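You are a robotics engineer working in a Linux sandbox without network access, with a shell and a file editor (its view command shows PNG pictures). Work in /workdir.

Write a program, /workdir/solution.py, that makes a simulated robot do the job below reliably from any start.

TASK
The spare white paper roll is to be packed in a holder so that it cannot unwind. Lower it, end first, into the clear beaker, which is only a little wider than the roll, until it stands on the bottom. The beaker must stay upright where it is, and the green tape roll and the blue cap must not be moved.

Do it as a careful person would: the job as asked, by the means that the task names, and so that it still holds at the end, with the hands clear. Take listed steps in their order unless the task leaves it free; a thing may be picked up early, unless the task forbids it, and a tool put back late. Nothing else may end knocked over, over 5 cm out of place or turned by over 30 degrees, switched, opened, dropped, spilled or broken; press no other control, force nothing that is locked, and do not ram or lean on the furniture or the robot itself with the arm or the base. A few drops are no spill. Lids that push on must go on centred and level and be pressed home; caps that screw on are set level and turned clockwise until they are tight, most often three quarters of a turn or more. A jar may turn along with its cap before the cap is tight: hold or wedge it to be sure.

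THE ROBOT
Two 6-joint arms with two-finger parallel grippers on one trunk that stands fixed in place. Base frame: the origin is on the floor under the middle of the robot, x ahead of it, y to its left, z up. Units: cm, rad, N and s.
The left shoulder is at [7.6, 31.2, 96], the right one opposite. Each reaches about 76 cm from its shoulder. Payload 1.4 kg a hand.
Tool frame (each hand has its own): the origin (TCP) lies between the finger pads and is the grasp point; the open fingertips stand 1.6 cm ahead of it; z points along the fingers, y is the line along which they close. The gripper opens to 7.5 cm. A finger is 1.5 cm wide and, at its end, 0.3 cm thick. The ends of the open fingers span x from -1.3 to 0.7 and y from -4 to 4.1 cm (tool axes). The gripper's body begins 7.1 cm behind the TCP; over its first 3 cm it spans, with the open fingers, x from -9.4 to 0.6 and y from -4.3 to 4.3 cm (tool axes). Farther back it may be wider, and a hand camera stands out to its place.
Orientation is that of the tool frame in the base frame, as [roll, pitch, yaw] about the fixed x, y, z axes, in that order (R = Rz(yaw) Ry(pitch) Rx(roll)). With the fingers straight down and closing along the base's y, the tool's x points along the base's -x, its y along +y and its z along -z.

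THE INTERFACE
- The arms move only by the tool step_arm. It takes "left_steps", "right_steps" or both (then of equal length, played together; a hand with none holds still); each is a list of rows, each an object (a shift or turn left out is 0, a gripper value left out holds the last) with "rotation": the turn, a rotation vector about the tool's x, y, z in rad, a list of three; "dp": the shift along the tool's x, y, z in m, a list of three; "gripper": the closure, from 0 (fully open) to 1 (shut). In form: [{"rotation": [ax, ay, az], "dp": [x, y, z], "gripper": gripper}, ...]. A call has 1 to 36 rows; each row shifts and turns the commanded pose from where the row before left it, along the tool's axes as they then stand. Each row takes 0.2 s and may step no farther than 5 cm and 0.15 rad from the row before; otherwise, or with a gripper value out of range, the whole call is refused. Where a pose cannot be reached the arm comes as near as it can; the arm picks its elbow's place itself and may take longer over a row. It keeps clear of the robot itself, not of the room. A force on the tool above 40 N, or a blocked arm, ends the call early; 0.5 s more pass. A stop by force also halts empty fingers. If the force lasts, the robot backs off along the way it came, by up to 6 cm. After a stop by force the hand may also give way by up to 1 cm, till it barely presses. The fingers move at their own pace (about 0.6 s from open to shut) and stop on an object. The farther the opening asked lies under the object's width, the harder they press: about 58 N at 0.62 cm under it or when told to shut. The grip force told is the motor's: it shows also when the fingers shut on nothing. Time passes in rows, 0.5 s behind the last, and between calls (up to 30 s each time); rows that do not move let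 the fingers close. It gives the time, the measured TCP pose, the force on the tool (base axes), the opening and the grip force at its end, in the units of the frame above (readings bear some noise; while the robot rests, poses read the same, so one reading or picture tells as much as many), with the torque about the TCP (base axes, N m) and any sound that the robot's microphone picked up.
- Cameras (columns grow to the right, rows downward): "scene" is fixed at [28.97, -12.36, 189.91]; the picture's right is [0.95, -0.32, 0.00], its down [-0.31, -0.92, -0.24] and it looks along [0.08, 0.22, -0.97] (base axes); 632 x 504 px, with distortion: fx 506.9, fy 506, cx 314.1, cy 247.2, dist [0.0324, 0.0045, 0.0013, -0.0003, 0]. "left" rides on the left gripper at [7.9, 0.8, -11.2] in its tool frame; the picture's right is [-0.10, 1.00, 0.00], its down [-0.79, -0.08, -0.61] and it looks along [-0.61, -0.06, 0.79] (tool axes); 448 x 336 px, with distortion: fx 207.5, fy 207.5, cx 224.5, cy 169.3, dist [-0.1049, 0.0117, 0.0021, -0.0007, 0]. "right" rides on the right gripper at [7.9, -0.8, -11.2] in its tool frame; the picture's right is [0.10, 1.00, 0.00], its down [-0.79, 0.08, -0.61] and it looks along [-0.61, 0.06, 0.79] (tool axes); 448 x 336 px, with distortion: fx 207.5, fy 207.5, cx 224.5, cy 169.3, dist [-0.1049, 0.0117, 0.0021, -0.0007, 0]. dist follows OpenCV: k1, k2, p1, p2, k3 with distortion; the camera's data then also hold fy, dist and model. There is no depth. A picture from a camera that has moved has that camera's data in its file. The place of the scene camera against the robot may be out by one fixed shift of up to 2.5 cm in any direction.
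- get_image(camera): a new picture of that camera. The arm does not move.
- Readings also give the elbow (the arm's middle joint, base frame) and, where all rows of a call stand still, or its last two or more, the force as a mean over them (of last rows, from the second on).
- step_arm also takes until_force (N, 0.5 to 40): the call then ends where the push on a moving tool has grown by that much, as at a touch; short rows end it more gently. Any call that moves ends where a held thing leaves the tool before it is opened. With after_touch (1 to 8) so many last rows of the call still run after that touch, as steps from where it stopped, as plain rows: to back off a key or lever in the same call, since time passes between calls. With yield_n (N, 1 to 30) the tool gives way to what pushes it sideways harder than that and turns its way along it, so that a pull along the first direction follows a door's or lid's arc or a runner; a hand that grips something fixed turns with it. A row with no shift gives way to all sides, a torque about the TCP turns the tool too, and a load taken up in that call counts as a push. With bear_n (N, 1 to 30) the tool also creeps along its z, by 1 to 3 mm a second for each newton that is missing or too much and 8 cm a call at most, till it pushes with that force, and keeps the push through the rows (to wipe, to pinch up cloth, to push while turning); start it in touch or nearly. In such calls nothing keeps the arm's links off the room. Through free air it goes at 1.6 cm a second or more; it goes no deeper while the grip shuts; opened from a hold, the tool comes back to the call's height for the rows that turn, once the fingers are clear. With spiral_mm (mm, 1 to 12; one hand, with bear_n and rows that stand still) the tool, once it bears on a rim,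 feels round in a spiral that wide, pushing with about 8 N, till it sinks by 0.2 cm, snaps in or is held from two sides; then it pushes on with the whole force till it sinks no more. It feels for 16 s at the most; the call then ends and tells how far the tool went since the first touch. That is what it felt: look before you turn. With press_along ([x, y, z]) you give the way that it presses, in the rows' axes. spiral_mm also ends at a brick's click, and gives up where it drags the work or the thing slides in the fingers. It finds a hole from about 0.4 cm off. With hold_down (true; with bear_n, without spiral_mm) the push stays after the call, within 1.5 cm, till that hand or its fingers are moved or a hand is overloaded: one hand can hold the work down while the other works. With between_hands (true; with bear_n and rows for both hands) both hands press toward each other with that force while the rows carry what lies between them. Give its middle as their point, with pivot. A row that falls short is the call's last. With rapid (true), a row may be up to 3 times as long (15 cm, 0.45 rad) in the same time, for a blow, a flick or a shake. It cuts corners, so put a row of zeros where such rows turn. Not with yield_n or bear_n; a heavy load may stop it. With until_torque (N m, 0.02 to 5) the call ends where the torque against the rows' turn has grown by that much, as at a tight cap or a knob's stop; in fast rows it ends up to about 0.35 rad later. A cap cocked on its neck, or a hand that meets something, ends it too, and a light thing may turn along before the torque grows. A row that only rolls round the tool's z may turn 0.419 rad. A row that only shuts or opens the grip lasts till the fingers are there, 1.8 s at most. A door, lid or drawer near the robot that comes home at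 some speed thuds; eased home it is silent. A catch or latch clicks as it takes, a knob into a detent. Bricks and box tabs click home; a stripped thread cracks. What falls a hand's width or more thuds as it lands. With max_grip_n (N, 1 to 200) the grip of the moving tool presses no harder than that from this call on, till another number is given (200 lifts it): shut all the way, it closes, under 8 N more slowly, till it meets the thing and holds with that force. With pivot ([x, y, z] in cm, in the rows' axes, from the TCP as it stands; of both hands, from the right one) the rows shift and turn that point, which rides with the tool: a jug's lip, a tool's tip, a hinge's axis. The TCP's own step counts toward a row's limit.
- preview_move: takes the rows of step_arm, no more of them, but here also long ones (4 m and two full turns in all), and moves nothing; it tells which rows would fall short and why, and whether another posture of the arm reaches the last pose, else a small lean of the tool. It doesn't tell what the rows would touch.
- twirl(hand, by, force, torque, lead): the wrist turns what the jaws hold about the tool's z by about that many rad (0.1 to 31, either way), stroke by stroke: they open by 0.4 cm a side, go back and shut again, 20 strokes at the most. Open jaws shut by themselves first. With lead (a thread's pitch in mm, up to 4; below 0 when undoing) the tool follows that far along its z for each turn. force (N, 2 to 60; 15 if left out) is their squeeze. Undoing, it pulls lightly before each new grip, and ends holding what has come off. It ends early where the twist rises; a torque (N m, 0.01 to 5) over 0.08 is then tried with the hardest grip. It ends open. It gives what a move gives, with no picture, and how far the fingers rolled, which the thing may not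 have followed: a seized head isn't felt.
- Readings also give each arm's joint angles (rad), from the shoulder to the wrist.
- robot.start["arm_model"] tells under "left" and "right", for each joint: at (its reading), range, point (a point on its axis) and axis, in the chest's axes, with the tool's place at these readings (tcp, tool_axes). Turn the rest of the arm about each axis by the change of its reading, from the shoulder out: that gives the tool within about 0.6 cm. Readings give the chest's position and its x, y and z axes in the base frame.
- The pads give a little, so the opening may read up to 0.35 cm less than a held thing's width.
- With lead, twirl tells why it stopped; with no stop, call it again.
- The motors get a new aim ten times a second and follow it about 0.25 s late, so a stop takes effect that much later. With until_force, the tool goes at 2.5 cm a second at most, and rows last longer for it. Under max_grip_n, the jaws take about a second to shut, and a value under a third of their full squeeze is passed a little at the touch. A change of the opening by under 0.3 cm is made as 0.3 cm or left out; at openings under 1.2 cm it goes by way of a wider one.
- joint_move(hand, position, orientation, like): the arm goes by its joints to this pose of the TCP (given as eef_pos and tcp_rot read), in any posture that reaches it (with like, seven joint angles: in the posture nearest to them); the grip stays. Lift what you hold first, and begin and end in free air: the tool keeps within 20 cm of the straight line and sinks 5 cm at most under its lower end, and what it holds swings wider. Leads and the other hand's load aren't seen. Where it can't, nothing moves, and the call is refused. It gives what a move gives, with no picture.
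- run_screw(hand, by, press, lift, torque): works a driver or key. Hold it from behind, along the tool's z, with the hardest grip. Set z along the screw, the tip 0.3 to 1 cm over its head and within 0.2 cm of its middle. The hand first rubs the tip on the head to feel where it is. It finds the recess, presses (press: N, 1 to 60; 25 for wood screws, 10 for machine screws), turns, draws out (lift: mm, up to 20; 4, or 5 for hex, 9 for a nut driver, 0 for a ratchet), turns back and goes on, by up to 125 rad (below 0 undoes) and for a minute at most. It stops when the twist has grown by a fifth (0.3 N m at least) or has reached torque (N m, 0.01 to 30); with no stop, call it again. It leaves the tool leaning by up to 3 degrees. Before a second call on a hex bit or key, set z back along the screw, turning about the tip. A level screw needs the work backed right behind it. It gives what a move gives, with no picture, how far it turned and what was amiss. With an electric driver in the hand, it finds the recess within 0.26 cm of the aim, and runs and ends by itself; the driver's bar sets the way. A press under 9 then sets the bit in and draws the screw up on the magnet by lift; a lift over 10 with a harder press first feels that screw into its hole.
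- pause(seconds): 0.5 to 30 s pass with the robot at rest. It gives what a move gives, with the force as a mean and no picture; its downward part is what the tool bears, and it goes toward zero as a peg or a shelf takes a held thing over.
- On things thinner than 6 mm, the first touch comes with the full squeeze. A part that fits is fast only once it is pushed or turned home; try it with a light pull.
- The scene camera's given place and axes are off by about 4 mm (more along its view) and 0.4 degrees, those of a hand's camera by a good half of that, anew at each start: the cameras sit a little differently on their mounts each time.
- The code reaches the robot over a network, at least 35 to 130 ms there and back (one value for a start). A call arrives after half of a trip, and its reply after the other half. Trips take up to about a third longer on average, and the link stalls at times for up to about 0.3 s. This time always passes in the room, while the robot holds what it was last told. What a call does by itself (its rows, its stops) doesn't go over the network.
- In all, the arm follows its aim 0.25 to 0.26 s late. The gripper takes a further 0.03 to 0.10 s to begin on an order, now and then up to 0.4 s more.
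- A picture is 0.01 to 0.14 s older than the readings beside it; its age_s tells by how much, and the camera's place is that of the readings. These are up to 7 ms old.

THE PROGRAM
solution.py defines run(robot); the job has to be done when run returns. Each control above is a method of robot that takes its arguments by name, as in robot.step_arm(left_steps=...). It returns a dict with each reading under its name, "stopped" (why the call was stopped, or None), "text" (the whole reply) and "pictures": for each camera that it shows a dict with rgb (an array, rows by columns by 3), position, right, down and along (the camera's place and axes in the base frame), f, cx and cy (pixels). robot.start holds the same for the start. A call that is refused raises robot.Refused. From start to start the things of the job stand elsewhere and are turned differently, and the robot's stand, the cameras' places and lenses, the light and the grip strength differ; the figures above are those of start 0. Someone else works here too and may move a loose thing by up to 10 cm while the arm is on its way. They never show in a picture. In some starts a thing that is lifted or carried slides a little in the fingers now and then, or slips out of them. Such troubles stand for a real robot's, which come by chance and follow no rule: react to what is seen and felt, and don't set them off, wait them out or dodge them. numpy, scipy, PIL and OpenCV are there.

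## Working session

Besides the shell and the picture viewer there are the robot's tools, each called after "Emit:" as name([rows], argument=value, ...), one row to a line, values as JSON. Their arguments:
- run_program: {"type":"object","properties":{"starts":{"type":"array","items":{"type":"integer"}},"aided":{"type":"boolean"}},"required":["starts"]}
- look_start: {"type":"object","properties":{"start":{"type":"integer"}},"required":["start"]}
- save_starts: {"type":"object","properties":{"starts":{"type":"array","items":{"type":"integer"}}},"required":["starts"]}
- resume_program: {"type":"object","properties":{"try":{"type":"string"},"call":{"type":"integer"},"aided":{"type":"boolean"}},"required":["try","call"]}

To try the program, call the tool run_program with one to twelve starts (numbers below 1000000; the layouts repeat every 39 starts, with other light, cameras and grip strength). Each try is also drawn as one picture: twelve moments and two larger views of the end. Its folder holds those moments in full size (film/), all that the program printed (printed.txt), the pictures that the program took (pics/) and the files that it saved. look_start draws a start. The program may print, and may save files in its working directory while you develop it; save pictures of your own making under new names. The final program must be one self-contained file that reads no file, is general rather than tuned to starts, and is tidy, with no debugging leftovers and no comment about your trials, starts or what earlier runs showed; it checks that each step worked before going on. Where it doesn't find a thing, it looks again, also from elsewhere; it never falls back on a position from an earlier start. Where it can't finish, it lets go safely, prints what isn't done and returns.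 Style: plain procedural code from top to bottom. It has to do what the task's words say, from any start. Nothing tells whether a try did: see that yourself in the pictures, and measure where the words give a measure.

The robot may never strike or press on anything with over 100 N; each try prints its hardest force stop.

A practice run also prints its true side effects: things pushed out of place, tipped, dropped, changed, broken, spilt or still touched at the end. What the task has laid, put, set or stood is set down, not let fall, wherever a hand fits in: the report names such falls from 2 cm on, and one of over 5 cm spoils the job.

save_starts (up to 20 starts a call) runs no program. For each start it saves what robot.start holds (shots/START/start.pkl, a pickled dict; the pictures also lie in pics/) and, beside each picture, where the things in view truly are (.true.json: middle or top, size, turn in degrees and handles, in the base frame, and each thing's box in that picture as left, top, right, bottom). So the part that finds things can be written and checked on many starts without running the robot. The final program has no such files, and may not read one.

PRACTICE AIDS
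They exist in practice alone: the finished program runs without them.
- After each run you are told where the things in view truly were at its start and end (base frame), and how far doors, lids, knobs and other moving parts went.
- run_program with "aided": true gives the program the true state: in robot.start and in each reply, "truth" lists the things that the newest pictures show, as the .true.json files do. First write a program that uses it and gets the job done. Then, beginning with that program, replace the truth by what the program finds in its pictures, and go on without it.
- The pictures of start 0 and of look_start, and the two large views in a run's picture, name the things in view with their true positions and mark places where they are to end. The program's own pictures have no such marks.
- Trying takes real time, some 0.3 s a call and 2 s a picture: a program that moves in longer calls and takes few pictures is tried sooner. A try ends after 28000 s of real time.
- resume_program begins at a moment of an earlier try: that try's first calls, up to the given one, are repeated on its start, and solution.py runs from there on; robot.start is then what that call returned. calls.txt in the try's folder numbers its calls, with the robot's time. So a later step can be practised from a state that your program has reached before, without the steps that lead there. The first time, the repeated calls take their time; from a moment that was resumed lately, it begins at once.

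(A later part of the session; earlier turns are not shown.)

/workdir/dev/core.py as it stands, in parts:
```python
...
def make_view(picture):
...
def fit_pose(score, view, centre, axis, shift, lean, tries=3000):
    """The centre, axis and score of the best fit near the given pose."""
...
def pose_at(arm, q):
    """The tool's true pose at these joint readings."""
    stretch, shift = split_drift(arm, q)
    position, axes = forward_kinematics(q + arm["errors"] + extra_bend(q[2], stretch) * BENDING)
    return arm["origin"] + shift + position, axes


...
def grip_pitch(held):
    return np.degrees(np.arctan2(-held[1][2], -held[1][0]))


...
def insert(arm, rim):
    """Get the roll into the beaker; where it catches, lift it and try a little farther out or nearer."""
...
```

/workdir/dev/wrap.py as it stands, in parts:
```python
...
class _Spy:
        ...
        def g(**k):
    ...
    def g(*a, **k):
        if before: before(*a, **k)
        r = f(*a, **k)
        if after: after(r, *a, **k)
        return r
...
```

Emit:
run_program(starts=[92,98,117,118,124,120,129,102], aided=true)

```text
start 92: the program ran to its end; ended at 687 s after 247 calls; force stops 0; side effects: none; picture: runs/033_start92/film.png
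truly, at the start (base frame, cm): paper roll middle [59.8, 20.6, 92.8], turned 103.0 degrees; lab beaker middle [80.3, -8.6, 94.7], turned -115.0 degrees; insulating tape middle [80.6, 25.4, 90.9], turned 169.0 degrees; cap middle [68.5, 21.5, 91.3], turned -90.0 degrees
truly, at the end (base frame, cm): paper roll middle [80.3, -8.5, 93.2], turned 80.0 degrees; lab beaker middle [80.3, -8.6, 94.7], turned -115.0 degrees; insulating tape middle [80.6, 25.4, 90.9], turned 169.0 degrees; cap middle [68.5, 21.5, 91.3], turned -90.0 degrees; blue crate middle [60.5, -63.5, 95.2], turned -90.0 degrees
!! injected roll [-2.8  -2.85  0.  ] 4.0
  plan (array([ 0.97, -0.22,  0.  ]), (50, 2.5, 0.2))
== close_in 162.4 (50, 2.5, 0.2)
  !! not seen roll (1.5999999999999999, 0.1) # 11
Trouble: the roll isn't where it was expected.
  plan (array([ 0.99, -0.16,  0.  ]), (50, 2.5, 0.2))
== close_in 327.9 (50, 2.5, 0.2)
== close_in 375.6 (2, 1.05, 0.2)
!! injected beaker [-2.01 -1.48  0.  ] 2.5
Trouble at the beaker: the right hand doesn't get to its place.
Trouble at the beaker: the right hand doesn't get to its place.
Trouble at the beaker: the right hand doesn't get to its place.
Trouble: the roll doesn't go into the beaker.
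  RELEASE roll-rim [ 0.08  0.28 -1.97] tilts 180 0 fall 4.3 meant [-0.04  0.16 -1.83] depth 0.79
Done: the roll stands on the bottom of the beaker.

start 98: the program ran to its end; ended at 681 s after 206 calls; force stops 0; side effects: none; picture: runs/033_start98/film.png
truly, at the start (base frame, cm): paper roll middle [61.8, 8.4, 92.8], turned 8.0 degrees; lab beaker middle [79.8, -7.6, 94.7], turned 26.0 degrees; insulating tape middle [76.0, 13.9, 90.9], turned 164.0 degrees; cap middle [68.0, 27.7, 91.3], turned -90.0 degrees
truly, at the end (base frame, cm): paper roll middle [80.1, -7.2, 93.2], turned 170.0 degrees; lab beaker middle [79.8, -7.6, 94.7], turned 26.0 degrees; insulating tape middle [76.0, 13.9, 90.9], turned 164.0 degrees; cap middle [68.0, 27.7, 91.3], turned -90.0 degrees
!! injected roll [ 5.49 -2.42  0.  ] 5.999999999999999
  plan (array([ 0.93, -0.37,  0.  ]), (37, 1.7, 0.2))
== close_in 167.9 (37, 1.7, 0.2)
Trouble: the fingers missed the roll.
  plan (array([ 0.93, -0.37,  0.  ]), (50, 2.5, 0.2))
== close_in 367.0 (50, 2.5, 0.2)
== close_in 418.5 (2, 1.05, -0.5)
!! injected beaker [-3.7  8.2  0. ] 9.0
  !! not seen beaker (0.9, np.float64(0.5080483001841041)) # 41
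Trouble: the beaker isn't where it was expected.
  RELEASE roll-rim [-0.38 -0.49  0.53] tilts 168 1 fall 6.9 meant [-0.47 -0.1   0.92] depth 1.02
Done: the roll stands on the bottom of the beaker.

start 117: the program ran to its end; ended at 422 s after 139 calls; force stops 0; side effects: none; picture: runs/033_start117/film.png
truly, at the start (base frame, cm): paper roll middle [59.7, 26.0, 92.8], turned -17.0 degrees; lab beaker middle [51.4, 14.1, 94.7], turned -42.0 degrees; insulating tape middle [65.8, 38.9, 90.9], turned 159.0 degrees; cap middle [58.0, 40.0, 91.3], turned -90.0 degrees; blue crate middle [55.5, -53.5, 95.2], turned -90.0 degrees
truly, at the end (base frame, cm): paper roll middle [51.5, 14.0, 93.2], turned -121.0 degrees; lab beaker middle [51.4, 14.1, 94.7], turned -42.0 degrees; insulating tape middle [65.8, 38.9, 90.9], turned 159.0 degrees; cap middle [58.0, 40.0, 91.3], turned -90.0 degrees; blue crate middle [55.5, -53.5, 95.2], turned -90.0 degrees
!! injected roll [2.49 0.19 0.  ] 2.5
  plan (array([ 1.  , -0.05,  0.  ]), (42, 1.2, 0.2))
== close_in 153.3 (42, 1.2, 0.2)
== close_in 209.8 (34, 1.2, 0.2)
!! injected beaker [ 1.31 -0.92  0.  ] 1.6
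  !! not seen beaker (0.9, np.float64(1.0203057105846742)) # 24
Trouble: the beaker isn't where it was expected.
  RELEASE roll-rim [-0.05  0.03 -1.07] tilts 179 0 fall 5.2 meant [ 0.1  -0.05 -1.01] depth 1.26
Done: the roll stands on the bottom of the beaker.

start 118: the program ran to its end; ended at 658 s after 227 calls; force stops 0; side effects: none; picture: runs/033_start118/film.png
truly, at the start (base frame, cm): paper roll middle [68.6, 13.3, 92.8], turned 155.0 degrees; lab beaker middle [69.1, -7.9, 94.7], turned -24.0 degrees; insulating tape middle [74.9, 22.5, 90.9], turned -165.0 degrees; cap middle [73.5, 31.5, 91.3], turned -90.0 degrees; blue crate middle [60.5, -53.5, 95.2], turned -90.0 degrees
truly, at the end (base frame, cm): paper roll middle [69.4, -7.9, 93.2], turned 28.0 degrees; lab beaker middle [69.2, -7.9, 94.7], turned -24.0 degrees; insulating tape middle [74.9, 22.5, 90.9], turned -165.0 degrees; cap middle [73.5, 31.5, 91.3], turned -90.0 degrees; blue crate middle [60.5, -53.5, 95.2], turned -90.0 degrees
!! injected roll [-3.87 -8.12  0.  ] 9.0
  plan (array([ 0.92, -0.39,  0.  ]), (41, 2.2, 0.2))
== close_in 165.7 (41, 2.2, 0.2)
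  !! not seen roll (1.5999999999999999, 0.1) # 11
Trouble: the roll isn't where it was expected.
  plan (array([ 0.97, -0.26,  0.  ]), (41, 2.2, 0.2))
== close_in 331.1 (41, 2.2, 0.2)
== close_in 385.2 (26, 1.2, 0.2)
!! injected beaker [-1.84 -1.69  0.  ] 2.5
Trouble at the beaker: the right hand doesn't get to its place.
Trouble at the beaker: the right hand doesn't get to its place.
Trouble at the beaker: the right hand doesn't get to its place.
Trouble: the roll doesn't go into the beaker.
  RELEASE roll-rim [-0.08 -0.02 -1.47] tilts 179 0 fall 4.8 meant [ 0.07 -0.   -1.34] depth 1.06
Done: the roll stands on the bottom of the beaker.

start 124: the program ran to its end; ended at 593 s after 173 calls; force stops 0; side effects: none; picture: runs/033_start124/film.png
truly, at the start (base frame, cm): paper roll middle [69.5, 15.9, 92.8], turned -2.0 degrees; lab beaker middle [58.2, -3.0, 94.7], turned 10.0 degrees; insulating tape middle [74.2, 2.6, 90.9], turned 149.0 degrees; cap middle [63.0, 15.6, 91.3], turned -90.0 degrees; blue crate middle [60.5, -53.5, 95.2], turned -90.0 degrees
truly, at the end (base frame, cm): paper roll middle [58.8, -2.8, 93.2], turned -165.0 degrees; lab beaker middle [58.3, -3.0, 94.7], turned 10.0 degrees; insulating tape middle [74.2, 2.6, 90.9], turned 149.0 degrees; cap middle [63.0, 15.6, 91.3], turned -90.0 degrees; blue crate middle [60.5, -53.5, 95.2], turned -90.0 degrees
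!! injected roll [3.83 1.15 0.  ] 4.0
  plan (array([ 0.9 , -0.43,  0.  ]), (26, 1.5, 0.2))
== close_in 157.1 (26, 1.5, 0.2)
  !! not seen roll (1.15, 0.1) # 12
Trouble: the roll isn't where it was expected.
  plan (array([ 0.98, -0.21,  0.  ]), (37, 1.7, 0.2))
== close_in 319.9 (37, 1.7, 0.2)
== close_in 371.4 (34, 1.2, 0.2)
!! injected beaker [-5.41  2.59  0.  ] 5.999999999999997
  !! not seen beaker (0.9, np.float64(0.9755283069159473)) # 36
Trouble: the beaker isn't where it was expected.
  RELEASE roll-rim [ 0.   -0.23 -1.17] tilts 179 0 fall 5.1 meant [ 0.04 -0.05 -1.06] depth 1.30
Done: the roll stands on the bottom of the beaker.

start 120: the program ran to its end; ended at 841 s after 279 calls; force stops 0; side effects: none; picture: runs/033_start120/film.png
truly, at the start (base frame, cm): paper roll middle [50.7, 15.8, 92.8], turned -145.0 degrees; lab beaker middle [69.4, 3.3, 94.7], turned 62.0 degrees; insulating tape middle [73.8, 31.9, 90.9], turned 117.0 degrees; cap middle [58.0, 31.8, 91.3], turned -90.0 degrees; blue crate middle [55.5, -48.5, 95.2], turned -90.0 degrees
truly, at the end (base frame, cm): paper roll middle [69.6, 3.4, 93.2], turned -18.0 degrees; lab beaker middle [69.4, 3.4, 94.7], turned 61.0 degrees; insulating tape middle [73.8, 31.9, 90.9], turned 117.0 degrees; cap middle [58.0, 31.8, 91.3], turned -90.0 degrees; blue crate middle [55.5, -48.5, 95.2], turned -90.0 degrees
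!! injected roll [ 8.34 -3.37  0.  ] 9.0
  plan (array([ 0.95, -0.31,  0.  ]), (50, 2.5, 0.2))
== close_in 172.7 (50, 2.5, 0.2)
  !! not seen roll (1.5999999999999999, 0.1) # 11
Trouble: the roll isn't where it was expected.
  plan (array([ 0.95, -0.3 ,  0.  ]), (50, 2.5, 0.2))
== close_in 336.2 (50, 2.5, 0.2)
   !! stopped stopped in row 8 (left hand): the held thing left the tool; the commanded pose is now the measured one
Trouble: the left arm was stopped: stopped in row 8 (left hand): the held thing left the tool; the commanded pose is now the measured one.
  plan (array([ 0.94, -0.33,  0.  ]), (50, 2.5, 0.2))
== close_in 507.6 (50, 2.5, 0.2)
== close_in 552.7 (12, 1.2, 0.2)
!! injected beaker [1.54 3.69 0.  ] 4.0
Trouble at the beaker: the right hand doesn't get to its place.
Trouble at the beaker: the right hand doesn't get to its place.
Trouble at the beaker: the right hand doesn't get to its place.
Trouble: the roll doesn't go into the beaker.
  RELEASE roll-rim [ 0.   -0.17 -2.37] tilts 179 0 fall 3.9 meant [-0.01 -0.02 -2.01] depth 0.28
Done: the roll stands on the bottom of the beaker.

start 129: the program ran to its end; ended at 2222 s after 507 calls; force stops 0; side effects: none; picture: runs/033_start129/film.png
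truly, at the start (base frame, cm): paper roll middle [61.0, 14.4, 92.8], turned -151.0 degrees; lab beaker middle [78.0, -4.1, 94.7], turned -27.0 degrees; insulating tape middle [78.5, 9.8, 90.9], turned -14.0 degrees; cap middle [73.0, 21.5, 91.3], turned -90.0 degrees
truly, at the end (base frame, cm): paper roll middle [72.4, 50.5, 92.5], turned 65.0 degrees; lab beaker middle [78.0, -4.1, 94.7], turned -27.0 degrees; insulating tape middle [78.5, 9.8, 90.9], turned -14.0 degrees; cap middle [73.0, 21.5, 91.3], turned -90.0 degrees; blue crate middle [60.5, -63.5, 95.2], turned -90.0 degrees
!! injected roll [6.61 6.1  0.  ] 9.0
  plan (array([ 0.99, -0.16,  0.  ]), (45, 2.5, 0.2))
== close_in 172.7 (45, 2.5, 0.2)
  !! not seen roll (1.5999999999999999, 0.1) # 11
Trouble: the roll isn't where it was expected.
  plan (array([ 0.96, -0.28,  0.  ]), (50, 2.5, 0.2))
== close_in 344.0 (50, 2.5, 0.2)
== close_in 391.0 (4, 1.2, 0.2)
!! injected beaker [0.42 1.54 0.  ] 1.6
  !! not seen beaker (0.9, np.float64(0.6084555241921317)) # 37
Trouble: the beaker isn't where it was expected.
   !! stopped stopped in row 27 (right hand): the held thing left the tool; the commanded pose is now the measured one
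   !! sound ['heard: thud']
Trouble: the right arm was stopped: stopped in row 27 (right hand): the held thing left the tool; the commanded pose is now the measured one.
  plan (array([ 0.98, -0.2 ,  0.  ]), (50, 3.3, 0.4))
== close_in 773.2 (50, 3.3, 0.4)
== close_in 821.1 (2, 1.05, -0.5)
Trouble: the fingers missed the roll.
== close_in 1018.4 (2, 1.05, -0.5)
Trouble: the fingers missed the roll.
   !! stopped stopped in row 32 (right hand): the held thing left the tool; the commanded pose is now the measured one
   !! sound ['heard: thud']
Trouble: the right arm was stopped: stopped in row 32 (right hand): the held thing left the tool; the commanded pose is now the measured one.
Trouble: the roll can't be found.
Not done: the roll doesn't stand in the beaker.

start 102: the program ran to its end; ended at 495 s after 156 calls; force stops 0; side effects: none; picture: runs/033_start102/film.png
truly, at the start (base frame, cm): paper roll middle [59.2, 35.7, 92.8], turned -138.0 degrees; lab beaker middle [51.4, 16.2, 94.7], turned 147.0 degrees; insulating tape middle [73.7, 27.5, 90.9], turned -125.0 degrees; cap middle [58.0, 45.1, 91.3], turned -90.0 degrees; blue crate middle [55.5, -48.5, 95.2], turned -90.0 degrees
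truly, at the end (base frame, cm): paper roll middle [51.4, 16.3, 93.2], turned -161.0 degrees; lab beaker middle [51.4, 16.2, 94.7], turned 147.0 degrees; insulating tape middle [73.7, 27.5, 90.9], turned -125.0 degrees; cap middle [58.0, 45.1, 91.3], turned -90.0 degrees; blue crate middle [55.5, -48.5, 95.2], turned -90.0 degrees
!! injected roll [ 2.99 -2.66  0.  ] 3.9999999999999996
  plan (array([1.  , 0.06, 0.  ]), (42, 1.2, 0.2))
== close_in 155.4 (42, 1.2, 0.2)
  !! not seen roll (1.5999999999999999, 0.1) # 11
Trouble: the roll isn't where it was expected.
  plan (array([0.99, 0.11, 0.  ]), (42, 1.2, 0.2))
== close_in 307.1 (42, 1.2, 0.2)
!! injected beaker [ 8.47 -3.03  0.  ] 9.0
  !! not seen beaker (0.9, np.float64(1.0887455218043551)) # 29
Trouble: the beaker isn't where it was expected.
  RELEASE roll-rim [ 0.17 -0.01 -1.47] tilts 0 0 fall 4.8 meant [ 0.04 -0.02 -1.32] depth 1.12
Done: the roll stands on the bottom of the beaker.
```

```bash
cd /workdir && sed -n '/injected beaker/,$p' runs/033_start129/out.txt | grep -v errors | cut -c1-190 | head -150
```

```text
!! injected beaker [0.42 1.54 0.  ] 1.6
  fit#35 right outl s=1.11 at [ 71.78  -4.5  105.43] moved [0.1  0.06 0.09] daxis [ 0. -0.  0.] err [0.38 0.8  0.2 ]
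  held right [2.21 0.02 1.63] pitch 7.6 depth 1.20 w 5.36 t 452.5
  settle [ 76.81  -2.7  106.21] [0.71, 0.61, 0.58] first [-0.11  0.12  0.69] last [ 0.02  0.18 -0.55] F [-11.4  -5.4  -2.8] q3 0.48 pitch -0.4
  fit#36 right outl s=0.83 at [ 78.14  -1.98 103.13] moved [-0.2  -0.07 -0.32] daxis [0.07 0.02 0.01] err [0.24 0.72 0.2 ]
  held right [2.53 0.01 1.42] pitch 3.4 depth 0.88 w 5.33 t 462.6
  fit#37 right beak s=0.48 at [79.46 -2.82 99.88] moved [ 0.74 -0.87  0.38] daxis [-0.   -0.01 -0.  ] err [1.28 1.37 0.38]
  !! not seen beaker (0.9, np.float64(0.6084555241921317)) # 37
Trouble: the beaker isn't where it was expected.
== withdraw 462.6 
  opening 7.5 7.45
== locate 483.8 
  scan#39 beaker_score [78.34 -3.42 99.5 ] [-0.  0.  1.] s=2.23 err [0.16 0.77 0.  ]
== survey 483.8 
  fit#40 right outl s=1.32 at [ 69.78  -0.89 111.05] moved [ 0.45  0.53 -0.25] daxis [-0.15 -0.04  0.04] err [-0.12  0.41  1.32]
  held right [2.86 0.05 2.08] pitch 12.8 depth 0.49 w 5.33 t 501.1
  fit#41 right beak s=2.09 at [ 78.43  -3.81 100.86] moved [ 0.09 -0.38  1.36] daxis [-0.03 -0.05 -0.  ] err [0.25 0.38 1.36]
  fit#42 right outl s=1.39 at [ 76.09  -5.96 108.18] moved [-0.01  0.04 -0.  ] daxis [-0.01 -0.01  0.  ] err [-0.31  0.84  0.35]
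  held right [2.82 0.02 2.08] pitch 13.8 depth 0.53 w 5.33 t 514.1
  fit#43 right beak s=2.43 at [77.86 -3.56 99.86] moved [-0.51 -0.04  0.36] daxis [-0.01  0.01 -0.  ] err [-0.32  0.63  0.36]
== survey 514.1 
  fit#44 left beak s=1.95 at [ 78.13  -4.31 100.61] moved [-0.19 -0.81  1.11] daxis [-0.04 -0.01 -0.  ] err [-0.05 -0.12  1.11]
  fit#45 left beak s=1.63 at [78.98 -3.91 99.38] moved [ 0.66 -0.4  -0.12] daxis [ 0.01 -0.03 -0.  ] err [ 0.81  0.28 -0.12]
== lower_in 561.9 
== survey 561.9 
   !! stopped stopped in row 27 (right hand): the held thing left the tool; the commanded pose is now the measured one
   !! sound ['heard: thud']
Trouble: the right arm was stopped: stopped in row 27 (right hand): the held thing left the tool; the commanded pose is now the measured one.
== withdraw 587.0 
  opening 7.5 7.45
  opening 7.5 7.5
== locate 606.1 
  scan#47 beaker_score [78.34 -3.43 99.5 ] [-0.  0.  1.] s=2.25 err [0.16 0.76 0.  ]
== survey 606.1 
  fit#48 right beak s=2.14 at [ 78.35  -3.76 100.92] moved [ 0.01 -0.33  1.42] daxis [-0.03 -0.04 -0.  ] err [0.17 0.43 1.42]
  fit#49 right beak s=2.44 at [77.89 -3.48 99.69] moved [-0.47  0.03  0.19] daxis [-0.02 -0.02 -0.  ] err [-0.29  0.71  0.19]
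== survey 640.8 
  fit#50 left beak s=1.84 at [ 78.09  -4.27 100.74] moved [-0.22 -0.76  1.24] daxis [-0.04 -0.01 -0.  ] err [-0.08 -0.08  1.24]
  fit#51 left beak s=1.65 at [78.32 -3.79 99.4 ] moved [-0.01 -0.28 -0.1 ] daxis [-0.01 -0.   -0.  ] err [ 0.14  0.4  -0.1 ]
== locate 710.9 
  scan#54 roll_score [ 87.68 -34.52  92.85] [ 0. -0.  1.] s=0.82 err [ 26.18 -22.32   0.02]
  scan#55 roll_score [ 61.78 -11.28  92.75] [-0.21 -0.98  0.  ] s=1.86 err [ 0.28  0.92 -0.08]
== survey 710.9 
  fit#56 right roll s=1.55 at [ 61.92 -11.64  92.44] moved [ 0.14 -0.36 -0.31] daxis [ 0.04 -0.01 -0.03] err [ 0.42  0.56 -0.39]
  fit#57 right roll s=1.89 at [ 61.83 -11.78  92.6 ] moved [-0.09 -0.14  0.16] daxis [-0.    0.    0.01] err [ 0.33  0.42 -0.23]
  plan (array([ 0.98, -0.2 ,  0.  ]), (50, 3.3, 0.4))
== pick 757.8 
== close_in 773.2 (50, 3.3, 0.4)
  settle [ 57.84 -11.01  98.33] [0.33] first [0.02 0.02 0.33] last [0.02 0.02 0.33] F [10.   5.5  3.3] q3 0.95 pitch 50.0
  fit#58 right outl s=1.18 at [ 61.78 -11.77  92.86] moved [-0.05  0.01  0.26] daxis [ 0.   -0.    0.01] err [0.28 0.43 0.03]
  settle [ 59.68 -11.36  96.29] [0.43, 0.08] first [-0.07  0.1   0.41] last [-0.02  0.07  0.03] F [-11.6  -4.2  -4. ] q3 0.90 pitch 50.0
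  fit#59 right outl s=1.00 at [ 61.67 -11.66  92.57] moved [-0.1   0.11 -0.29] daxis [-0.    0.    0.01] err [ 0.17  0.54 -0.26]
  settle [ 61.47 -11.62  93.7 ] [0.05] first [-0.03  0.03  0.02] last [-0.03  0.03  0.02] F [-10.7  -4.2  -2.6] q3 0.88 pitch 50.0
  fit#60 right outl s=0.82 at [ 61.73 -11.64  92.69] moved [0.05 0.02 0.12] daxis [-0.01  0.    0.01] err [ 0.23  0.56 -0.14]
  opening 6 6.0
  opening 0 5.65
  fit#61 right outl s=1.06 at [ 61.07 -12.07 105.69] moved [ 0.42 -0.06  0.1 ] daxis [-0.  0.  0.] err [ 0.27  0.53 -0.04]
  held right [0.32 0.03 1.13] pitch 74.8 depth 2.83 w 5.65 t 790.3
== hand_over 790.3 
  fit#62 right outl s=0.92 at [ 48.79   5.05 114.59] moved [0.02 0.02 0.01] daxis [ 0. -0.  0.] err [0.59 1.05 0.36]
  held right [ 0.3  -0.    1.15] pitch 49.7 depth 2.85 w 5.65 t 805.0
  fit#63 left outl s=1.18 at [ 48.94   4.27 114.29] moved [ 0.16 -0.78 -0.3 ] daxis [-0.01 -0.   -0.01] err [0.74 0.37 0.06]
== close_in 821.1 (2, 1.05, -0.5)
  settle [ 44.94  11.73 114.93] [0.14] first [-0.13  0.    0.05] last [-0.13  0.    0.05] F [0.2 0.8 1.5] q3 2.23 pitch -8.3
  fit#64 left outl s=1.20 at [ 49.02   4.17 114.27] moved [ 0.08 -0.1  -0.02] daxis [ 0.   -0.01  0.  ] err [0.82 0.27 0.04]
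  settle [ 45.95   8.8  115.35] [0.14] first [-0.09 -0.09 -0.07] last [-0.09 -0.09 -0.07] F [-4.1  2.4 -2.2] q3 2.17 pitch -8.2
  fit#65 left outl s=1.18 at [ 48.9    4.04 114.23] moved [-0.12 -0.13 -0.03] daxis [ 0. -0.  0.] err [0.7  0.14 0.  ]
  settle [ 46.77   5.85 115.74] [0.16, 0.14, 0.04] first [-0.1   0.1   0.06] last [0.   0.04 0.  ] F [-2.9  1.8 -1.7] q3 2.09 pitch -8.1
  fit#66 left outl s=0.99 at [ 48.76   3.98 114.34] moved [-0.15 -0.06  0.11] daxis [-0. -0. -0.] err [0.56 0.08 0.11]
  settle [ 46.62   5.8  115.85] [0.22, 0.36, 0.16] first [ 0.09 -0.02  0.21] last [ 0.15 -0.06 -0.03] F [-1.9  0.9  0.6] q3 2.09 pitch -8.0
  fit#67 left outl s=0.96 at [ 48.83   4.06 114.25] moved [ 0.07  0.08 -0.09] daxis [ 0.   -0.01  0.  ] err [0.63 0.26 0.02]
  opening 6 5.95
  opening 0 0.0
  opening 7.5 7.5
Trouble: the fingers missed the roll.
== withdraw 864.4 
  opening 7.5 7.5
== locate 888.6 
  scan#69 beaker_score [78.34 -3.42 99.5 ] [0. 0. 1.] s=2.20 err [ 0.16  0.77 -0.  ]
== survey 888.6 
  fit#70 right outl s=0.89 at [ 70.59  -2.09 111.47] moved [ 0.52  1.21 -0.56] daxis [-0.  0.  0.] err [-0.11  0.41  1.34]
  held right [1.27 0.05 2.2 ] pitch 118.0 depth 2.80 w 5.64 t 906.5
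  fit#71 right beak s=2.06 at [ 78.34  -3.72 100.95] moved [ 0.   -0.3   1.45] daxis [-0.03 -0.04 -0.  ] err [0.16 0.47 1.45]
  fit#72 right outl s=0.99 at [ 75.87  -4.92 108.11] moved [ 0.07 -0.35 -0.14] daxis [ 0. -0. -0.] err [-0.23  0.68  0.18]
  held right [1.66 0.01 2.17] pitch -141.3 depth 2.84 w 5.64 t 918.9
  fit#73 right beak s=2.37 at [77.87 -3.64 99.66] moved [-0.5  -0.14  0.16] daxis [-0.    0.01 -0.  ] err [-0.31  0.55  0.16]
== survey 918.9 
  fit#74 left beak s=1.94 at [ 78.14  -4.3  100.57] moved [-0.17 -0.8   1.07] daxis [-0.04 -0.01 -0.  ] err [-0.03 -0.11  1.07]
  fit#75 left beak s=1.66 at [78.91 -3.84 99.49] moved [ 0.58 -0.33 -0.01] daxis [-0.01 -0.03 -0.  ] err [ 0.73  0.35 -0.01]
== hand_over 965.4 
  fit#76 right outl s=0.91 at [ 48.24   5.73 114.14] moved [-0.53  0.76 -0.37] daxis [-0. -0. -0.] err [0.54 1.13 0.41]
  held right [2.45 0.01 2.78] pitch 164.2 depth 2.84 w 5.6 t 1002.3
  fit#77 left outl s=1.15 at [ 48.06   5.28 113.65] moved [-0.17 -0.45 -0.48] daxis [ 0. -0.  0.] err [0.46 0.58 0.02]
== close_in 1018.4 (2, 1.05, -0.5)
  settle [ 44.08  12.75 114.3 ] [0.09] first [ 0.04 -0.04  0.08] last [ 0.04 -0.04  0.08] F [-0.9 -0.9  2.9] q3 2.28 pitch -8.3
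  fit#78 left outl s=1.33 at [ 47.98   5.32 113.64] moved [-0.08  0.04 -0.02] daxis [ 0.01 -0.01  0.01] err [0.38 0.62 0.01]
  settle [ 44.93   9.96 114.74] [0.43, 0.27] first [-0.02  0.04 -0.43] last [-0.01 -0.05 -0.26] F [-2.1  0.9 -0.3] q3 2.22 pitch -8.0
  fit#79 left outl s=1.25 at [ 47.97   5.33 113.55] moved [-0.01  0.02 -0.09] daxis [ 0.01 -0.01  0.  ] err [ 0.37  0.63 -0.08]
  settle [ 45.86   7.15 115.09] [0.09] first [-0.08  0.02  0.03] last [-0.08  0.02  0.03] F [-4.1  2.6 -1.3] q3 2.15 pitch -7.9
  fit#80 left outl s=1.09 at [ 47.93   5.32 113.59] moved [-0.05 -0.01  0.04] daxis [-0.   -0.01 -0.  ] err [0.33 0.62 0.06]
  opening 6 6.0
  opening 0 0.0
  opening 7.5 7.46
Trouble: the fingers missed the roll.
== withdraw 1055.8 
  opening 7.5 7.46
== locate 1079.7 
  scan#82 beaker_score [78.33 -3.42 99.5 ] [ 0. -0.  1.] s=2.24 err [0.15 0.77 0.  ]
== survey 1079.7 
  fit#83 right outl s=1.07 at [ 70.51  -0.84 111.06] moved [-0.12  0.02  0.09] daxis [-0. -0.  0.] err [0.01 0.26 1.53]
  held right [2.49 0.08 2.65] pitch 110.7 depth 2.77 w 5.6 t 1097.9
  fit#84 right beak s=2.09 at [ 78.36  -3.84 101.11] moved [ 0.03 -0.42  1.61] daxis [-0.03 -0.04 -0.  ] err [0.19 0.35 1.61]
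  fit#85 right outl s=1.16 at [ 76.48  -5.47 108.71] moved [-0.08 -0.05 -0.02] daxis [ 0. -0. -0.] err [-0.22  0.83  0.08]
  held right [2.53 0.03 2.57] pitch -168.4 depth 2.83 w 5.6 t 1110.8
  fit#86 right beak s=2.42 at [77.86 -3.54 99.63] moved [-0.5  -0.03  0.13] daxis [-0.01 -0.   -0.  ] err [-0.31  0.65  0.13]
== survey 1110.8 
  fit#87 left beak s=1.90 at [ 78.1   -4.21 100.69] moved [-0.21 -0.7   1.19] daxis [-0.04 -0.01 -0.  ] err [-0.07 -0.02  1.19]
  fit#88 left beak s=1.53 at [78.95 -3.9  99.13] moved [ 0.64 -0.4  -0.37] daxis [ 0.01 -0.03 -0.  ] err [ 0.77  0.29 -0.37]
== hand_over 1158.0 
   !! stopped stopped in row 32 (right hand): the held thing left the tool; the commanded pose is now the measured one
   !! sound ['heard: thud']
Trouble: the right arm was stopped: stopped in row 32 (right hand): the held thing left the tool; the commanded pose is now the measured one.
== withdraw 1193.5 
  opening 7.5 7.46
  opening 7.5 7.5
== locate 1220.1 
  scan#90 beaker_score [78.32 -3.42 99.5 ] [-0.  0.  1.] s=2.27 err [ 0.14  0.77 -0.  ]
== survey 1220.1 
  fit#91 right beak s=2.03 at [ 78.28  -3.7  100.89] moved [-0.04 -0.27  1.39] daxis [-0.03 -0.04 -0.  ] err [0.1  0.49 1.39]
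  fit#92 right beak s=2.46 at [77.96 -3.69 99.72] moved [-0.37 -0.19  0.22] daxis [-0.02 -0.01 -0.  ] err [-0.21  0.5   0.22]
== survey 1255.2 
  fit#93 left beak s=1.95 at [ 78.13  -4.27 100.57] moved [-0.18 -0.76  1.07] daxis [-0.04 -0.02 -0.  ] err [-0.05 -0.08  1.07]
  fit#94 left beak s=1.64 at [79.01 -3.91 99.49] moved [ 0.7  -0.4  -0.01] daxis [-0.01 -0.03 -0.  ] err [ 0.83  0.28 -0.01]
== locate 1325.7 
  scan#97 roll_score [ 87.69 -34.51  92.85] [-0.  0.  1.] s=0.79 err [ 15.29 -85.01   0.32]
  scan#98 roll_score [ 87.08 -34.28  92.75] [ 0.91 -0.41  0.  ] s=0.92 err [ 14.68 -84.78   0.22]
  scan#100 roll_score [ 87.68 -34.49  92.85] [0. 0. 1.] s=0.81 err [ 15.28 -84.99   0.32]
  scan#101 roll_score [ 87.04 -34.22  92.75] [ 0.89 -0.45  0.  ] s=0.91 err [ 14.64 -84.72   0.22]
  scan#102 roll_score [76.31 -4.09 93.88] [ 0.   -0.01  1.  ] s=0.01 err [  3.91 -54.59   1.35]
  scan#103 roll_score [76.32 -2.97 93.96] [ 0.99 -0.06 -0.11] s=0.30 err [  3.92 -53.47   1.43]
  scan#104 roll_score [44.94 -1.46 92.28] [-0.02 -0.08  1.  ] s=0.41 err [-27.46 -51.96  -0.25]
  scan#105 roll_score [44.92 -1.44 90.3 ] [ 0.01 -1.   -0.05] s=0.50 err [-27.48 -51.94  -2.23]
  scan#106 roll_score [79.36 -4.64 91.98] [0.02 0.01 1.  ] s=0.54 err [  6.96 -55.14  -0.55]
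  scan#107 roll_score [84.53  1.84 92.46] [-0.12 -0.99  0.07] s=0.52 err [ 12.13 -48.66  -0.07]
  scan#108 roll_score [64.5   6.38 93.85] [-0.01  0.05  1.  ] s=0.28 err [ -7.9  -44.12   1.32]
  scan#109 roll_score [66.71  5.52 93.02] [ 0.64 -0.77  0.  ] s=0.29 err [ -5.69 -44.98   0.49]
  scan#110 roll_score [53.93  7.57 92.76] [-0.03 -0.01  1.  ] s=0.20 err [-18.47 -42.93   0.23]
  scan#111 roll_score [50.09  3.53 93.84] [ 0.95 -0.29 -0.07] s=0.44 err [-22.31 -46.97   1.31]
  scan#112 roll_score [72.57  8.97 93.01] [-0.07  0.    1.  ] s=0.27 err [  0.17 -41.53   0.48]
  scan#113 roll_score [79.01 10.08 93.36] [ 0.68 -0.73 -0.07] s=0.90 err [  6.61 -40.42   0.83]
```

View /workdir/runs/033_start129/film.png

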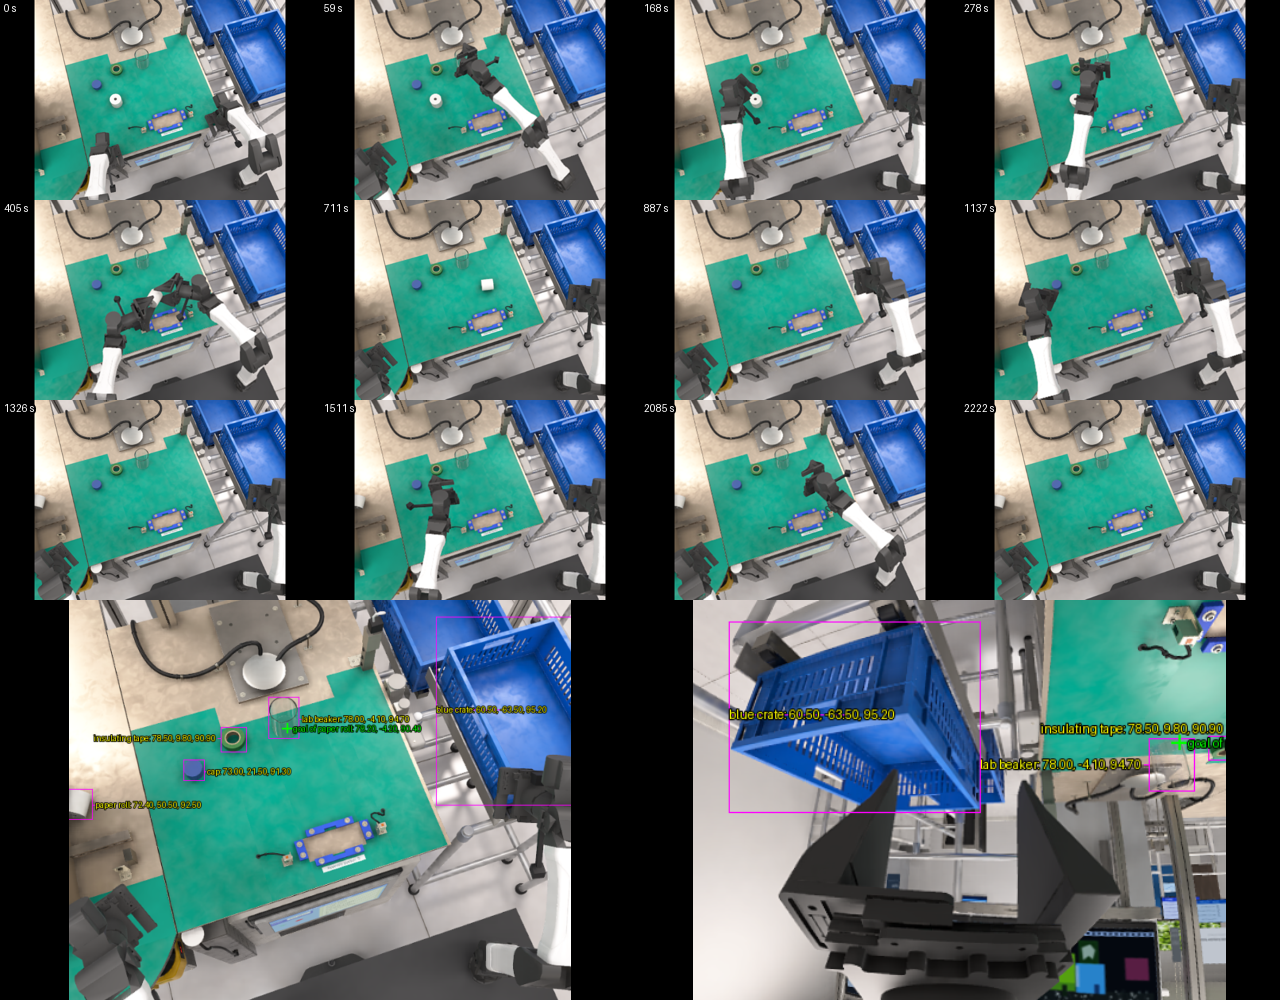

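```bash
cd /workdir/dev && cat > q44.py <<'E'
import sys,pickle,glob; sys.path.insert(0,'.')
from core import *
from multiprocessing import Pool
np.set_printoptions(precision=2, suppress=True, linewidth=220)
def items():
    out=[]
    for r in sorted(glob.glob('../runs/033*/log.pkl')+glob.glob('../runs/030*/log.pkl')+glob.glob('../runs/029*/log.pkl')):
        for i,e in enumerate(pickle.load(open(r,'rb'))):
            if e['kind']=='beaker_score' and e.get('prior') and e['prior'][2]==0.9: out.append((r.split('/')[-2],i,e))
    return out
def job(it):
    n,i,e=it; v=make_view(e['pic']); v['position'],v['axes'],v['clear']=e['pos'],e['axes'],e['clear'].astype(np.float32)
    c,a=e['prior'][:2]
    arm={"root":np.array([6,30*(1 if e['cam']=='left' else -1),96.])}; arm['errors'],arm['drift'],arm['origin']=e['errors']; p,A=pose_at(arm,e['q'])
    f=fit_pose(beaker_score,v,c,a,.9,.027,3800); g=fit_pose(beaker_score,v,c,a,3.5,.027,9000)
    return '%s #%d pitch %.0f off-true %s narrow %.2f %s wide %.2f %s'%(n,i,grip_pitch(e['held']),(p+A@c-e['true'])[:2],f[2],A@(f[0]-c),g[2],A@(g[0]-c))
if __name__=='__main__':
    with Pool(2) as p: print('\n'.join(p.map(job,items(),1)))
E
python3 q44.py
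```

```text
029_start59 #26 pitch -2 off-true [ 0.69 -0.07] narrow 0.60 [0.36 0.13 0.32] wide 0.75 [ 1.   -2.35  4.5 ]
029_start70 #17 pitch 44 off-true [-0.36 -0.79] narrow 2.08 [ 0.01  0.04 -0.2 ] wide 2.08 [ 0.01  0.04 -0.2 ]
029_start71 #24 pitch 32 off-true [0.16 0.82] narrow 1.70 [-0.19 -0.02  0.06] wide 1.75 [-0.18 -0.    0.07]
029_start72 #15 pitch 63 off-true [-0.08  0.08] narrow 1.91 [-0.15  0.02  0.01] wide 1.92 [-0.16  0.03  0.01]
029_start72 #27 pitch 58 off-true [-0.09  0.09] narrow 1.91 [-0.12  0.    0.06] wide 1.91 [-0.12  0.    0.06]
029_start72 #39 pitch 56 off-true [-0.1   0.08] narrow 1.90 [-0.13  0.07 -0.02] wide 1.92 [-0.09  0.06 -0.03]
029_start73 #23 pitch 33 off-true [1.3  0.25] narrow 1.62 [0.09 0.01 0.05] wide 1.62 [0.09 0.01 0.05]
029_start74 #15 pitch 43 off-true [ 0.7  -0.21] narrow 1.64 [-0.08 -0.04 -0.12] wide 1.64 [-0.08 -0.04 -0.12]
029_start75 #15 pitch 44 off-true [0.7 0.7] narrow 2.05 [-0.09  0.01 -0.1 ] wide 2.06 [-0.07  0.   -0.11]
029_start76 #37 pitch 26 off-true [-0.62  0.24] narrow 1.87 [-0.01  0.09  0.09] wide 1.88 [-0.01  0.1   0.09]
029_start77 #23 pitch 28 off-true [-1.07  0.88] narrow 1.67 [-0.05 -0.05  0.  ] wide 1.67 [-0.05 -0.05 -0.  ]
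029_start78 #15 pitch 44 off-true [-0.74  0.13] narrow 1.80 [-0.05 -0.02  0.03] wide 1.80 [-0.03 -0.03  0.01]
029_start79 #24 pitch 27 off-true [0.04 0.05] narrow 1.41 [-0.05  0.   -0.04] wide 1.41 [-0.04  0.   -0.04]
029_start80 #23 pitch 25 off-true [-0.59 -1.03] narrow 1.26 [-0.05 -0.06 -0.04] wide 1.27 [-0.09 -0.09 -0.02]
030_start72 #15 pitch 38 off-true [-0.09  0.08] narrow 1.87 [-0.13 -0.01  0.01] wide 1.87 [-0.12 -0.01  0.  ]
030_start82 #15 pitch 41 off-true [0.04 0.96] narrow 1.97 [-0.07  0.03 -0.07] wide 1.97 [-0.06  0.03 -0.08]
030_start83 #23 pitch 31 off-true [-0.17  0.18] narrow 1.61 [0.03 0.03 0.05] wide 1.61 [0.03 0.03 0.05]
030_start84 #23 pitch 27 off-true [-1.69 -0.46] narrow 1.50 [0.15 0.04 0.09] wide 1.50 [0.15 0.04 0.08]
030_start85 #23 pitch 34 off-true [1.23 0.35] narrow 1.62 [-0.08  0.08  0.  ] wide 1.63 [-0.06  0.09  0.  ]
030_start86 #15 pitch 43 off-true [-0.76 -0.27] narrow 1.81 [-0.07  0.23  0.07] wide 1.82 [-0.08  0.23  0.08]
030_start87 #23 pitch 25 off-true [-0.31 -0.05] narrow 1.49 [-0.17  0.04  0.14] wide 1.49 [-0.17  0.05  0.13]
030_start88 #17 pitch 41 off-true [-0.44 -0.  ] narrow 2.01 [-0.08  0.07  0.1 ] wide 2.01 [-0.08  0.08  0.1 ]
030_start89 #40 pitch 23 off-true [-0.37  0.03] narrow 1.37 [-0.27 -0.01  0.21] wide 1.37 [-0.27 -0.01  0.21]
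030_start90 #26 pitch 2 off-true [0.5  0.84] narrow 1.04 [-0.05  0.25  0.22] wide 1.28 [1.6  1.44 0.61]
030_start91 #23 pitch 37 off-true [-0.8  -0.19] narrow 1.87 [ 0.08 -0.12  0.06] wide 1.89 [ 0.06 -0.12  0.07]
033_start102 #29 pitch 41 off-true [ 8.27 -4.06] narrow 0.36 [1.04 0.05 0.69] wide 0.71 [0.91 2.04 4.33]
033_start102 #40 pitch 42 off-true [-0.24 -0.99] narrow 1.84 [ 0.04  0.14 -0.09] wide 1.84 [ 0.03  0.15 -0.08]
033_start117 #24 pitch 33 off-true [ 1.38 -1.11] narrow 1.10 [-1.62  0.07  0.4 ] wide 1.60 [-1.33  0.71 -0.06]
033_start117 #35 pitch 34 off-true [ 0.06 -0.18] narrow 1.88 [-0.27 -0.18  0.07] wide 1.89 [-0.27 -0.18  0.07]
033_start118 #35 pitch 26 off-true [-2.73 -2.  ] narrow 0.97 [-0.13  0.32  0.82] wide 1.17 [1.79 1.73 0.1 ]
033_start118 #49 pitch 30 off-true [-0.98 -0.3 ] narrow 1.58 [-0.02  0.09  0.07] wide 1.58 [-0.03  0.09  0.07]
033_start120 #51 pitch 11 off-true [1.79 3.41] narrow 1.02 [ 0.45 -0.5   0.5 ] wide 1.47 [3.39 0.27 0.74]
033_start120 #67 pitch 10 off-true [ 0.26 -0.36] narrow 1.52 [0.29 0.22 0.23] wide 1.59 [ 3.    3.19 -0.41]
033_start124 #36 pitch 33 off-true [-6.19  3.81] narrow 0.54 [ 0.36 -0.1  -0.44] wide 1.31 [ 4.13 -2.82  0.62]
033_start124 #47 pitch 33 off-true [-0.78  1.24] narrow 1.85 [-0.05 -0.07 -0.04] wide 1.85 [-0.06 -0.07 -0.04]
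033_start129 #37 pitch 3 off-true [0.54 2.24] narrow 0.48 [ 0.74 -0.87  0.38] wide 0.76 [2.59 0.28 3.85]
033_start92 #37 pitch 1 off-true [-1.24 -0.66] narrow 0.92 [0.55 0.25 0.08] wide 1.25 [3.2  1.92 0.2 ]
033_start92 #53 pitch 1 off-true [0.78 0.81] narrow 0.96 [0.28 0.28 0.25] wide 1.02 [0.44 0.37 0.33]
033_start98 #41 pitch 1 off-true [-2.92  8.34] narrow 0.44 [-0.58  0.61  1.01] wide 0.68 [-3.08  0.46  0.54]
033_start98 #54 pitch 2 off-true [0.78 0.13] narrow 0.65 [ 0.05 -0.23  0.38] wide 0.76 [-0.9  -2.33  3.65]
```

```bash
cd /workdir && python3 - <<'E'
import glob,re
rows=[]
for f in sorted(glob.glob('runs/03[0-3]*/out.txt')):
    L=open(f).read().split('\n'); mode=None
    for i,l in enumerate(L):
        if l.startswith('== '): mode=l.split()[1]; k=0
        if mode=='close_in' and 'fit#' in l and 'settle' in L[i-1]:
            s=float(re.search(r's=(-?[\d.]+)',l).group(1)); rows.append((s,f.split('/')[1],k,l[l.index('moved'):][:100])); k+=1
for r in sorted(rows)[:30]: print(r)
print(len(rows))
E
sed -n '/== pick/,/== lower_in/p' runs/033_start117/out.txt | cut -c1-200 | head -24
```

```text
(-0.88, '033_start129', 0, 'moved [-1.46  0.7   0.16] daxis [ 0.02  0.02 -0.  ] err [5.17 7.61 0.18]')
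(-0.36, '033_start120', 0, 'moved [-0.66  0.94 -2.05] daxis [-0.01  0.   -0.  ] err [ 7.98 -2.67 -2.03]')
(-0.34, '033_start118', 0, 'moved [-0.62 -1.19  1.57] daxis [-0.01  0.02 -0.  ] err [-5.41 -9.5   1.59]')
(-0.19, '033_start124', 1, 'moved [-0.49 -0.67 -0.62] daxis [-0. -0. -0.] err [ 2.53  1.6  -0.6 ]')
(0.09, '033_start102', 0, 'moved [-0.57  1.6  -1.06] daxis [ 0.01  0.   -0.  ] err [ 2.07 -1.89 -1.04]')
(0.09, '033_start92', 0, 'moved [1.3  1.66 0.89] daxis [ 0.01  0.01 -0.  ] err [-1.13 -0.52  0.91]')
(0.17, '033_start124', 0, 'moved [-0.68 -1.8   0.1 ] daxis [-0.01  0.01 -0.  ] err [2.28 0.61 0.12]')
(0.27, '033_start98', 2, 'moved [-0.03 -0.47  0.2 ] daxis [-0.   -0.01 -0.  ] err [ 6.1  -2.52  0.22]')
(0.36, '033_start98', 0, 'moved [ 0.38  0.57 -1.69] daxis [ 0.02 -0.02 -0.  ] err [ 6.45 -1.68 -1.67]')
(0.44, '033_start98', 1, 'moved [ 0.59  0.22 -1.29] daxis [-0.02 -0.01 -0.  ] err [ 6.68 -1.92 -1.27]')
(0.44, '033_start98', 3, 'moved [-0.05  0.22  0.31] daxis [-0.01 -0.   -0.  ] err [ 6.13 -1.89  0.33]')
(0.45, '030_start85', 2, 'moved [-0.04 -0.15 -0.03] daxis [-0.01 -0.01 -0.  ] err [ 1.09  0.32 -0.01]')
(0.45, '033_start117', 3, 'moved [-0.32 -0.13  0.21] daxis [-0. -0. -0.] err [ 1.82 -0.54  0.23]')
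(0.45, '033_start124', 2, 'moved [ 0.01  0.02 -0.08] daxis [-0.01  0.   -0.  ] err [-0.81  1.32 -0.06]')
(0.46, '033_start98', 4, 'moved [ 0.1  -0.26  0.01] daxis [-0.   -0.01 -0.  ] err [ 6.33 -2.34  0.03]')
(0.48, '033_start117', 1, 'moved [-0.26 -0.8  -0.44] daxis [-0.01  0.   -0.  ] err [ 2.25 -0.82 -0.42]')
(0.5, '033_start117', 2, 'moved [-0.58 -0.56 -0.07] daxis [ 0.  0. -0.] err [ 1.91 -0.75 -0.05]')
(0.62, '030_start85', 1, 'moved [-0.    0.02 -0.06] daxis [-0.01 -0.   -0.  ] err [ 1.13  0.49 -0.04]')
(0.67, '033_start124', 0, 'moved [ 0.02 -0.06  0.09] daxis [-0.01 -0.01 -0.  ] err [-0.81  1.19  0.11]')
(0.69, '033_start124', 1, 'moved [ 0.05  0.17 -0.05] daxis [-0.   -0.01 -0.  ] err [-0.77  1.36 -0.03]')
(0.71, '030_start85', 0, 'moved [-0.03 -0.05  0.16] daxis [-0.01 -0.   -0.  ] err [1.12 0.47 0.18]')
(0.78, '032_start81', 2, 'moved [-0.01  0.02 -0.02] daxis [ 0. -0.  0.] err [-0.23  0.61  0.14]')
(0.79, '032_start81', 1, 'moved [-0.05 -0.08 -0.13] daxis [-0.    0.   -0.01] err [-0.3   0.61  0.12]')
(0.81, '032_start81', 1, 'moved [ 0.01  0.01 -0.09] daxis [-0.01  0.   -0.  ] err [-0.22  0.59  0.17]')
(0.82, '033_start129', 2, 'moved [0.05 0.02 0.12] daxis [-0.01  0.    0.01] err [ 0.23  0.56 -0.14]')
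(0.86, '032_start81', 2, 'moved [0.03 0.01 0.05] daxis [-0.01  0.    0.  ] err [-0.28  0.62  0.18]')
(0.91, '032_start81', 0, 'moved [-0.12  0.14  0.19] daxis [ 0.01 -0.   -0.01] err [-0.26  0.69  0.26]')
(0.92, '030_start72', 2, 'moved [ 0.01 -0.02 -0.05] daxis [-0. -0. -0.] err [-0.16 -0.03 -0.03]')
(0.94, '032_start81', 0, 'moved [-0.15  0.14  0.09] daxis [-0.01  0.    0.  ] err [-0.24  0.58  0.26]')
(0.96, '033_start129', 3, 'moved [ 0.07  0.08 -0.09] daxis [ 0.   -0.01  0.  ] err [0.63 0.26 0.02]')
142
== pick 144.9 
== close_in 153.3 (42, 1.2, 0.2)
  settle [57.2  26.38 99.99] [0.12] first [-0.09 -0.02  0.08] last [-0.09 -0.02  0.08] F [6.2 0.5 1.2] q3 1.50 pitch 42.0
  fit#11 left outl s=1.06 at [59.69 26.02 92.89] moved [-2.59 -0.11  0.04] daxis [-0.01  0.01 -0.  ] err [-0.01  0.02  0.06]
     errors [-0.01  0.02 -0.04  0.34  2.12  3.92] drift [-0.15 -0.92  0.18] origin [-0.11 -0.12  0.  ] thing [62.21 25.99 92.85]
  settle [59.36 26.13 97.99] [0.19] first [-0.15 -0.02 -0.12] last [-0.15 -0.02 -0.12] F [-5.6  1.  -1.6] q3 1.47 pitch 42.0
  fit#12 left outl s=0.48 at [61.95 25.18 92.41] moved [-0.26 -0.8  -0.44] daxis [-0.01  0.   -0.  ] err [ 2.25 -0.82 -0.42]
     errors [-0.01 -0.17 -0.06  0.6   1.69  4.04] drift [-0.08 -0.8   0.15] origin [-0.06 -0.13  0.  ] thing [62.19 25.8  92.85]
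  settle [61.57 25.83 95.98] [0.19, 0.11] first [-0.1   0.16  0.  ] last [ 0.01 -0.06  0.09] F [-3.   1.1  0.3] q3 1.39 pitch 42.0
  fit#13 left outl s=0.50 at [61.61 25.25 92.78] moved [-0.58 -0.56 -0.07] daxis [ 0.  0. -0.] err [ 1.91 -0.75 -0.05]
     errors [-0.01 -0.38 -0.09  0.89  0.81  4.59] drift [-0.01 -0.59  0.09] origin [ 0.02 -0.14  0.  ] thing [61.85 25.6  92.85]
  settle [61.23 25.63 95.98] [0.36, 0.06] first [ 0.32 -0.01  0.15] last [-0.04  0.01 -0.04] F [4.6 0.5 0.2] q3 1.42 pitch 42.0
  fit#14 left outl s=0.45 at [61.52 25.46 93.06] moved [-0.32 -0.13  0.21] daxis [-0. -0. -0.] err [ 1.82 -0.54  0.23]
     errors [-0.   -0.27 -0.09  0.82  0.22  4.99] drift [-0.02 -0.45  0.12] origin [ 0.05 -0.12  0.  ] thing [61.75 25.47 92.85]
  opening 6 6.0
  opening 0 5.13
  fit#15 left outl s=0.59 at [ 58.86  25.86 105.13] moved [-1.87  0.13 -0.16] daxis [-0.01 -0.   -0.  ] err [0.26 0.06 0.2 ]
  held left [2.89 0.03 0.88] pitch 42.9 depth 1.62 w 5.13 t 176.3
== hand_over 176.3 
  fit#16 left outl s=1.11 at [ 50.02  -0.79 112.15] moved [0.05 0.14 0.  ] daxis [-0.01 -0.01 -0.  ] err [-0.08  0.11  0.52]
  held left [2.94 0.03 0.74] pitch 41.8 depth 1.64 w 5.13 t 190.3
  fit#17 right outl s=1.22 at [ 50.14  -1.05 111.38] moved [ 0.12 -0.26 -0.77] daxis [ 0.    0.01 -0.02] err [ 0.14 -0.05 -0.05]
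== close_in 209.8 (34, 1.2, 0.2)
  settle [ 51.32  -9.57 111.05] [0.07] first [ 0.06  0.02 -0.01] last [ 0.06  0.02 -0.01] F [ 5.4 -1.2  0.5] q3 1.53 pitch 3.3
```

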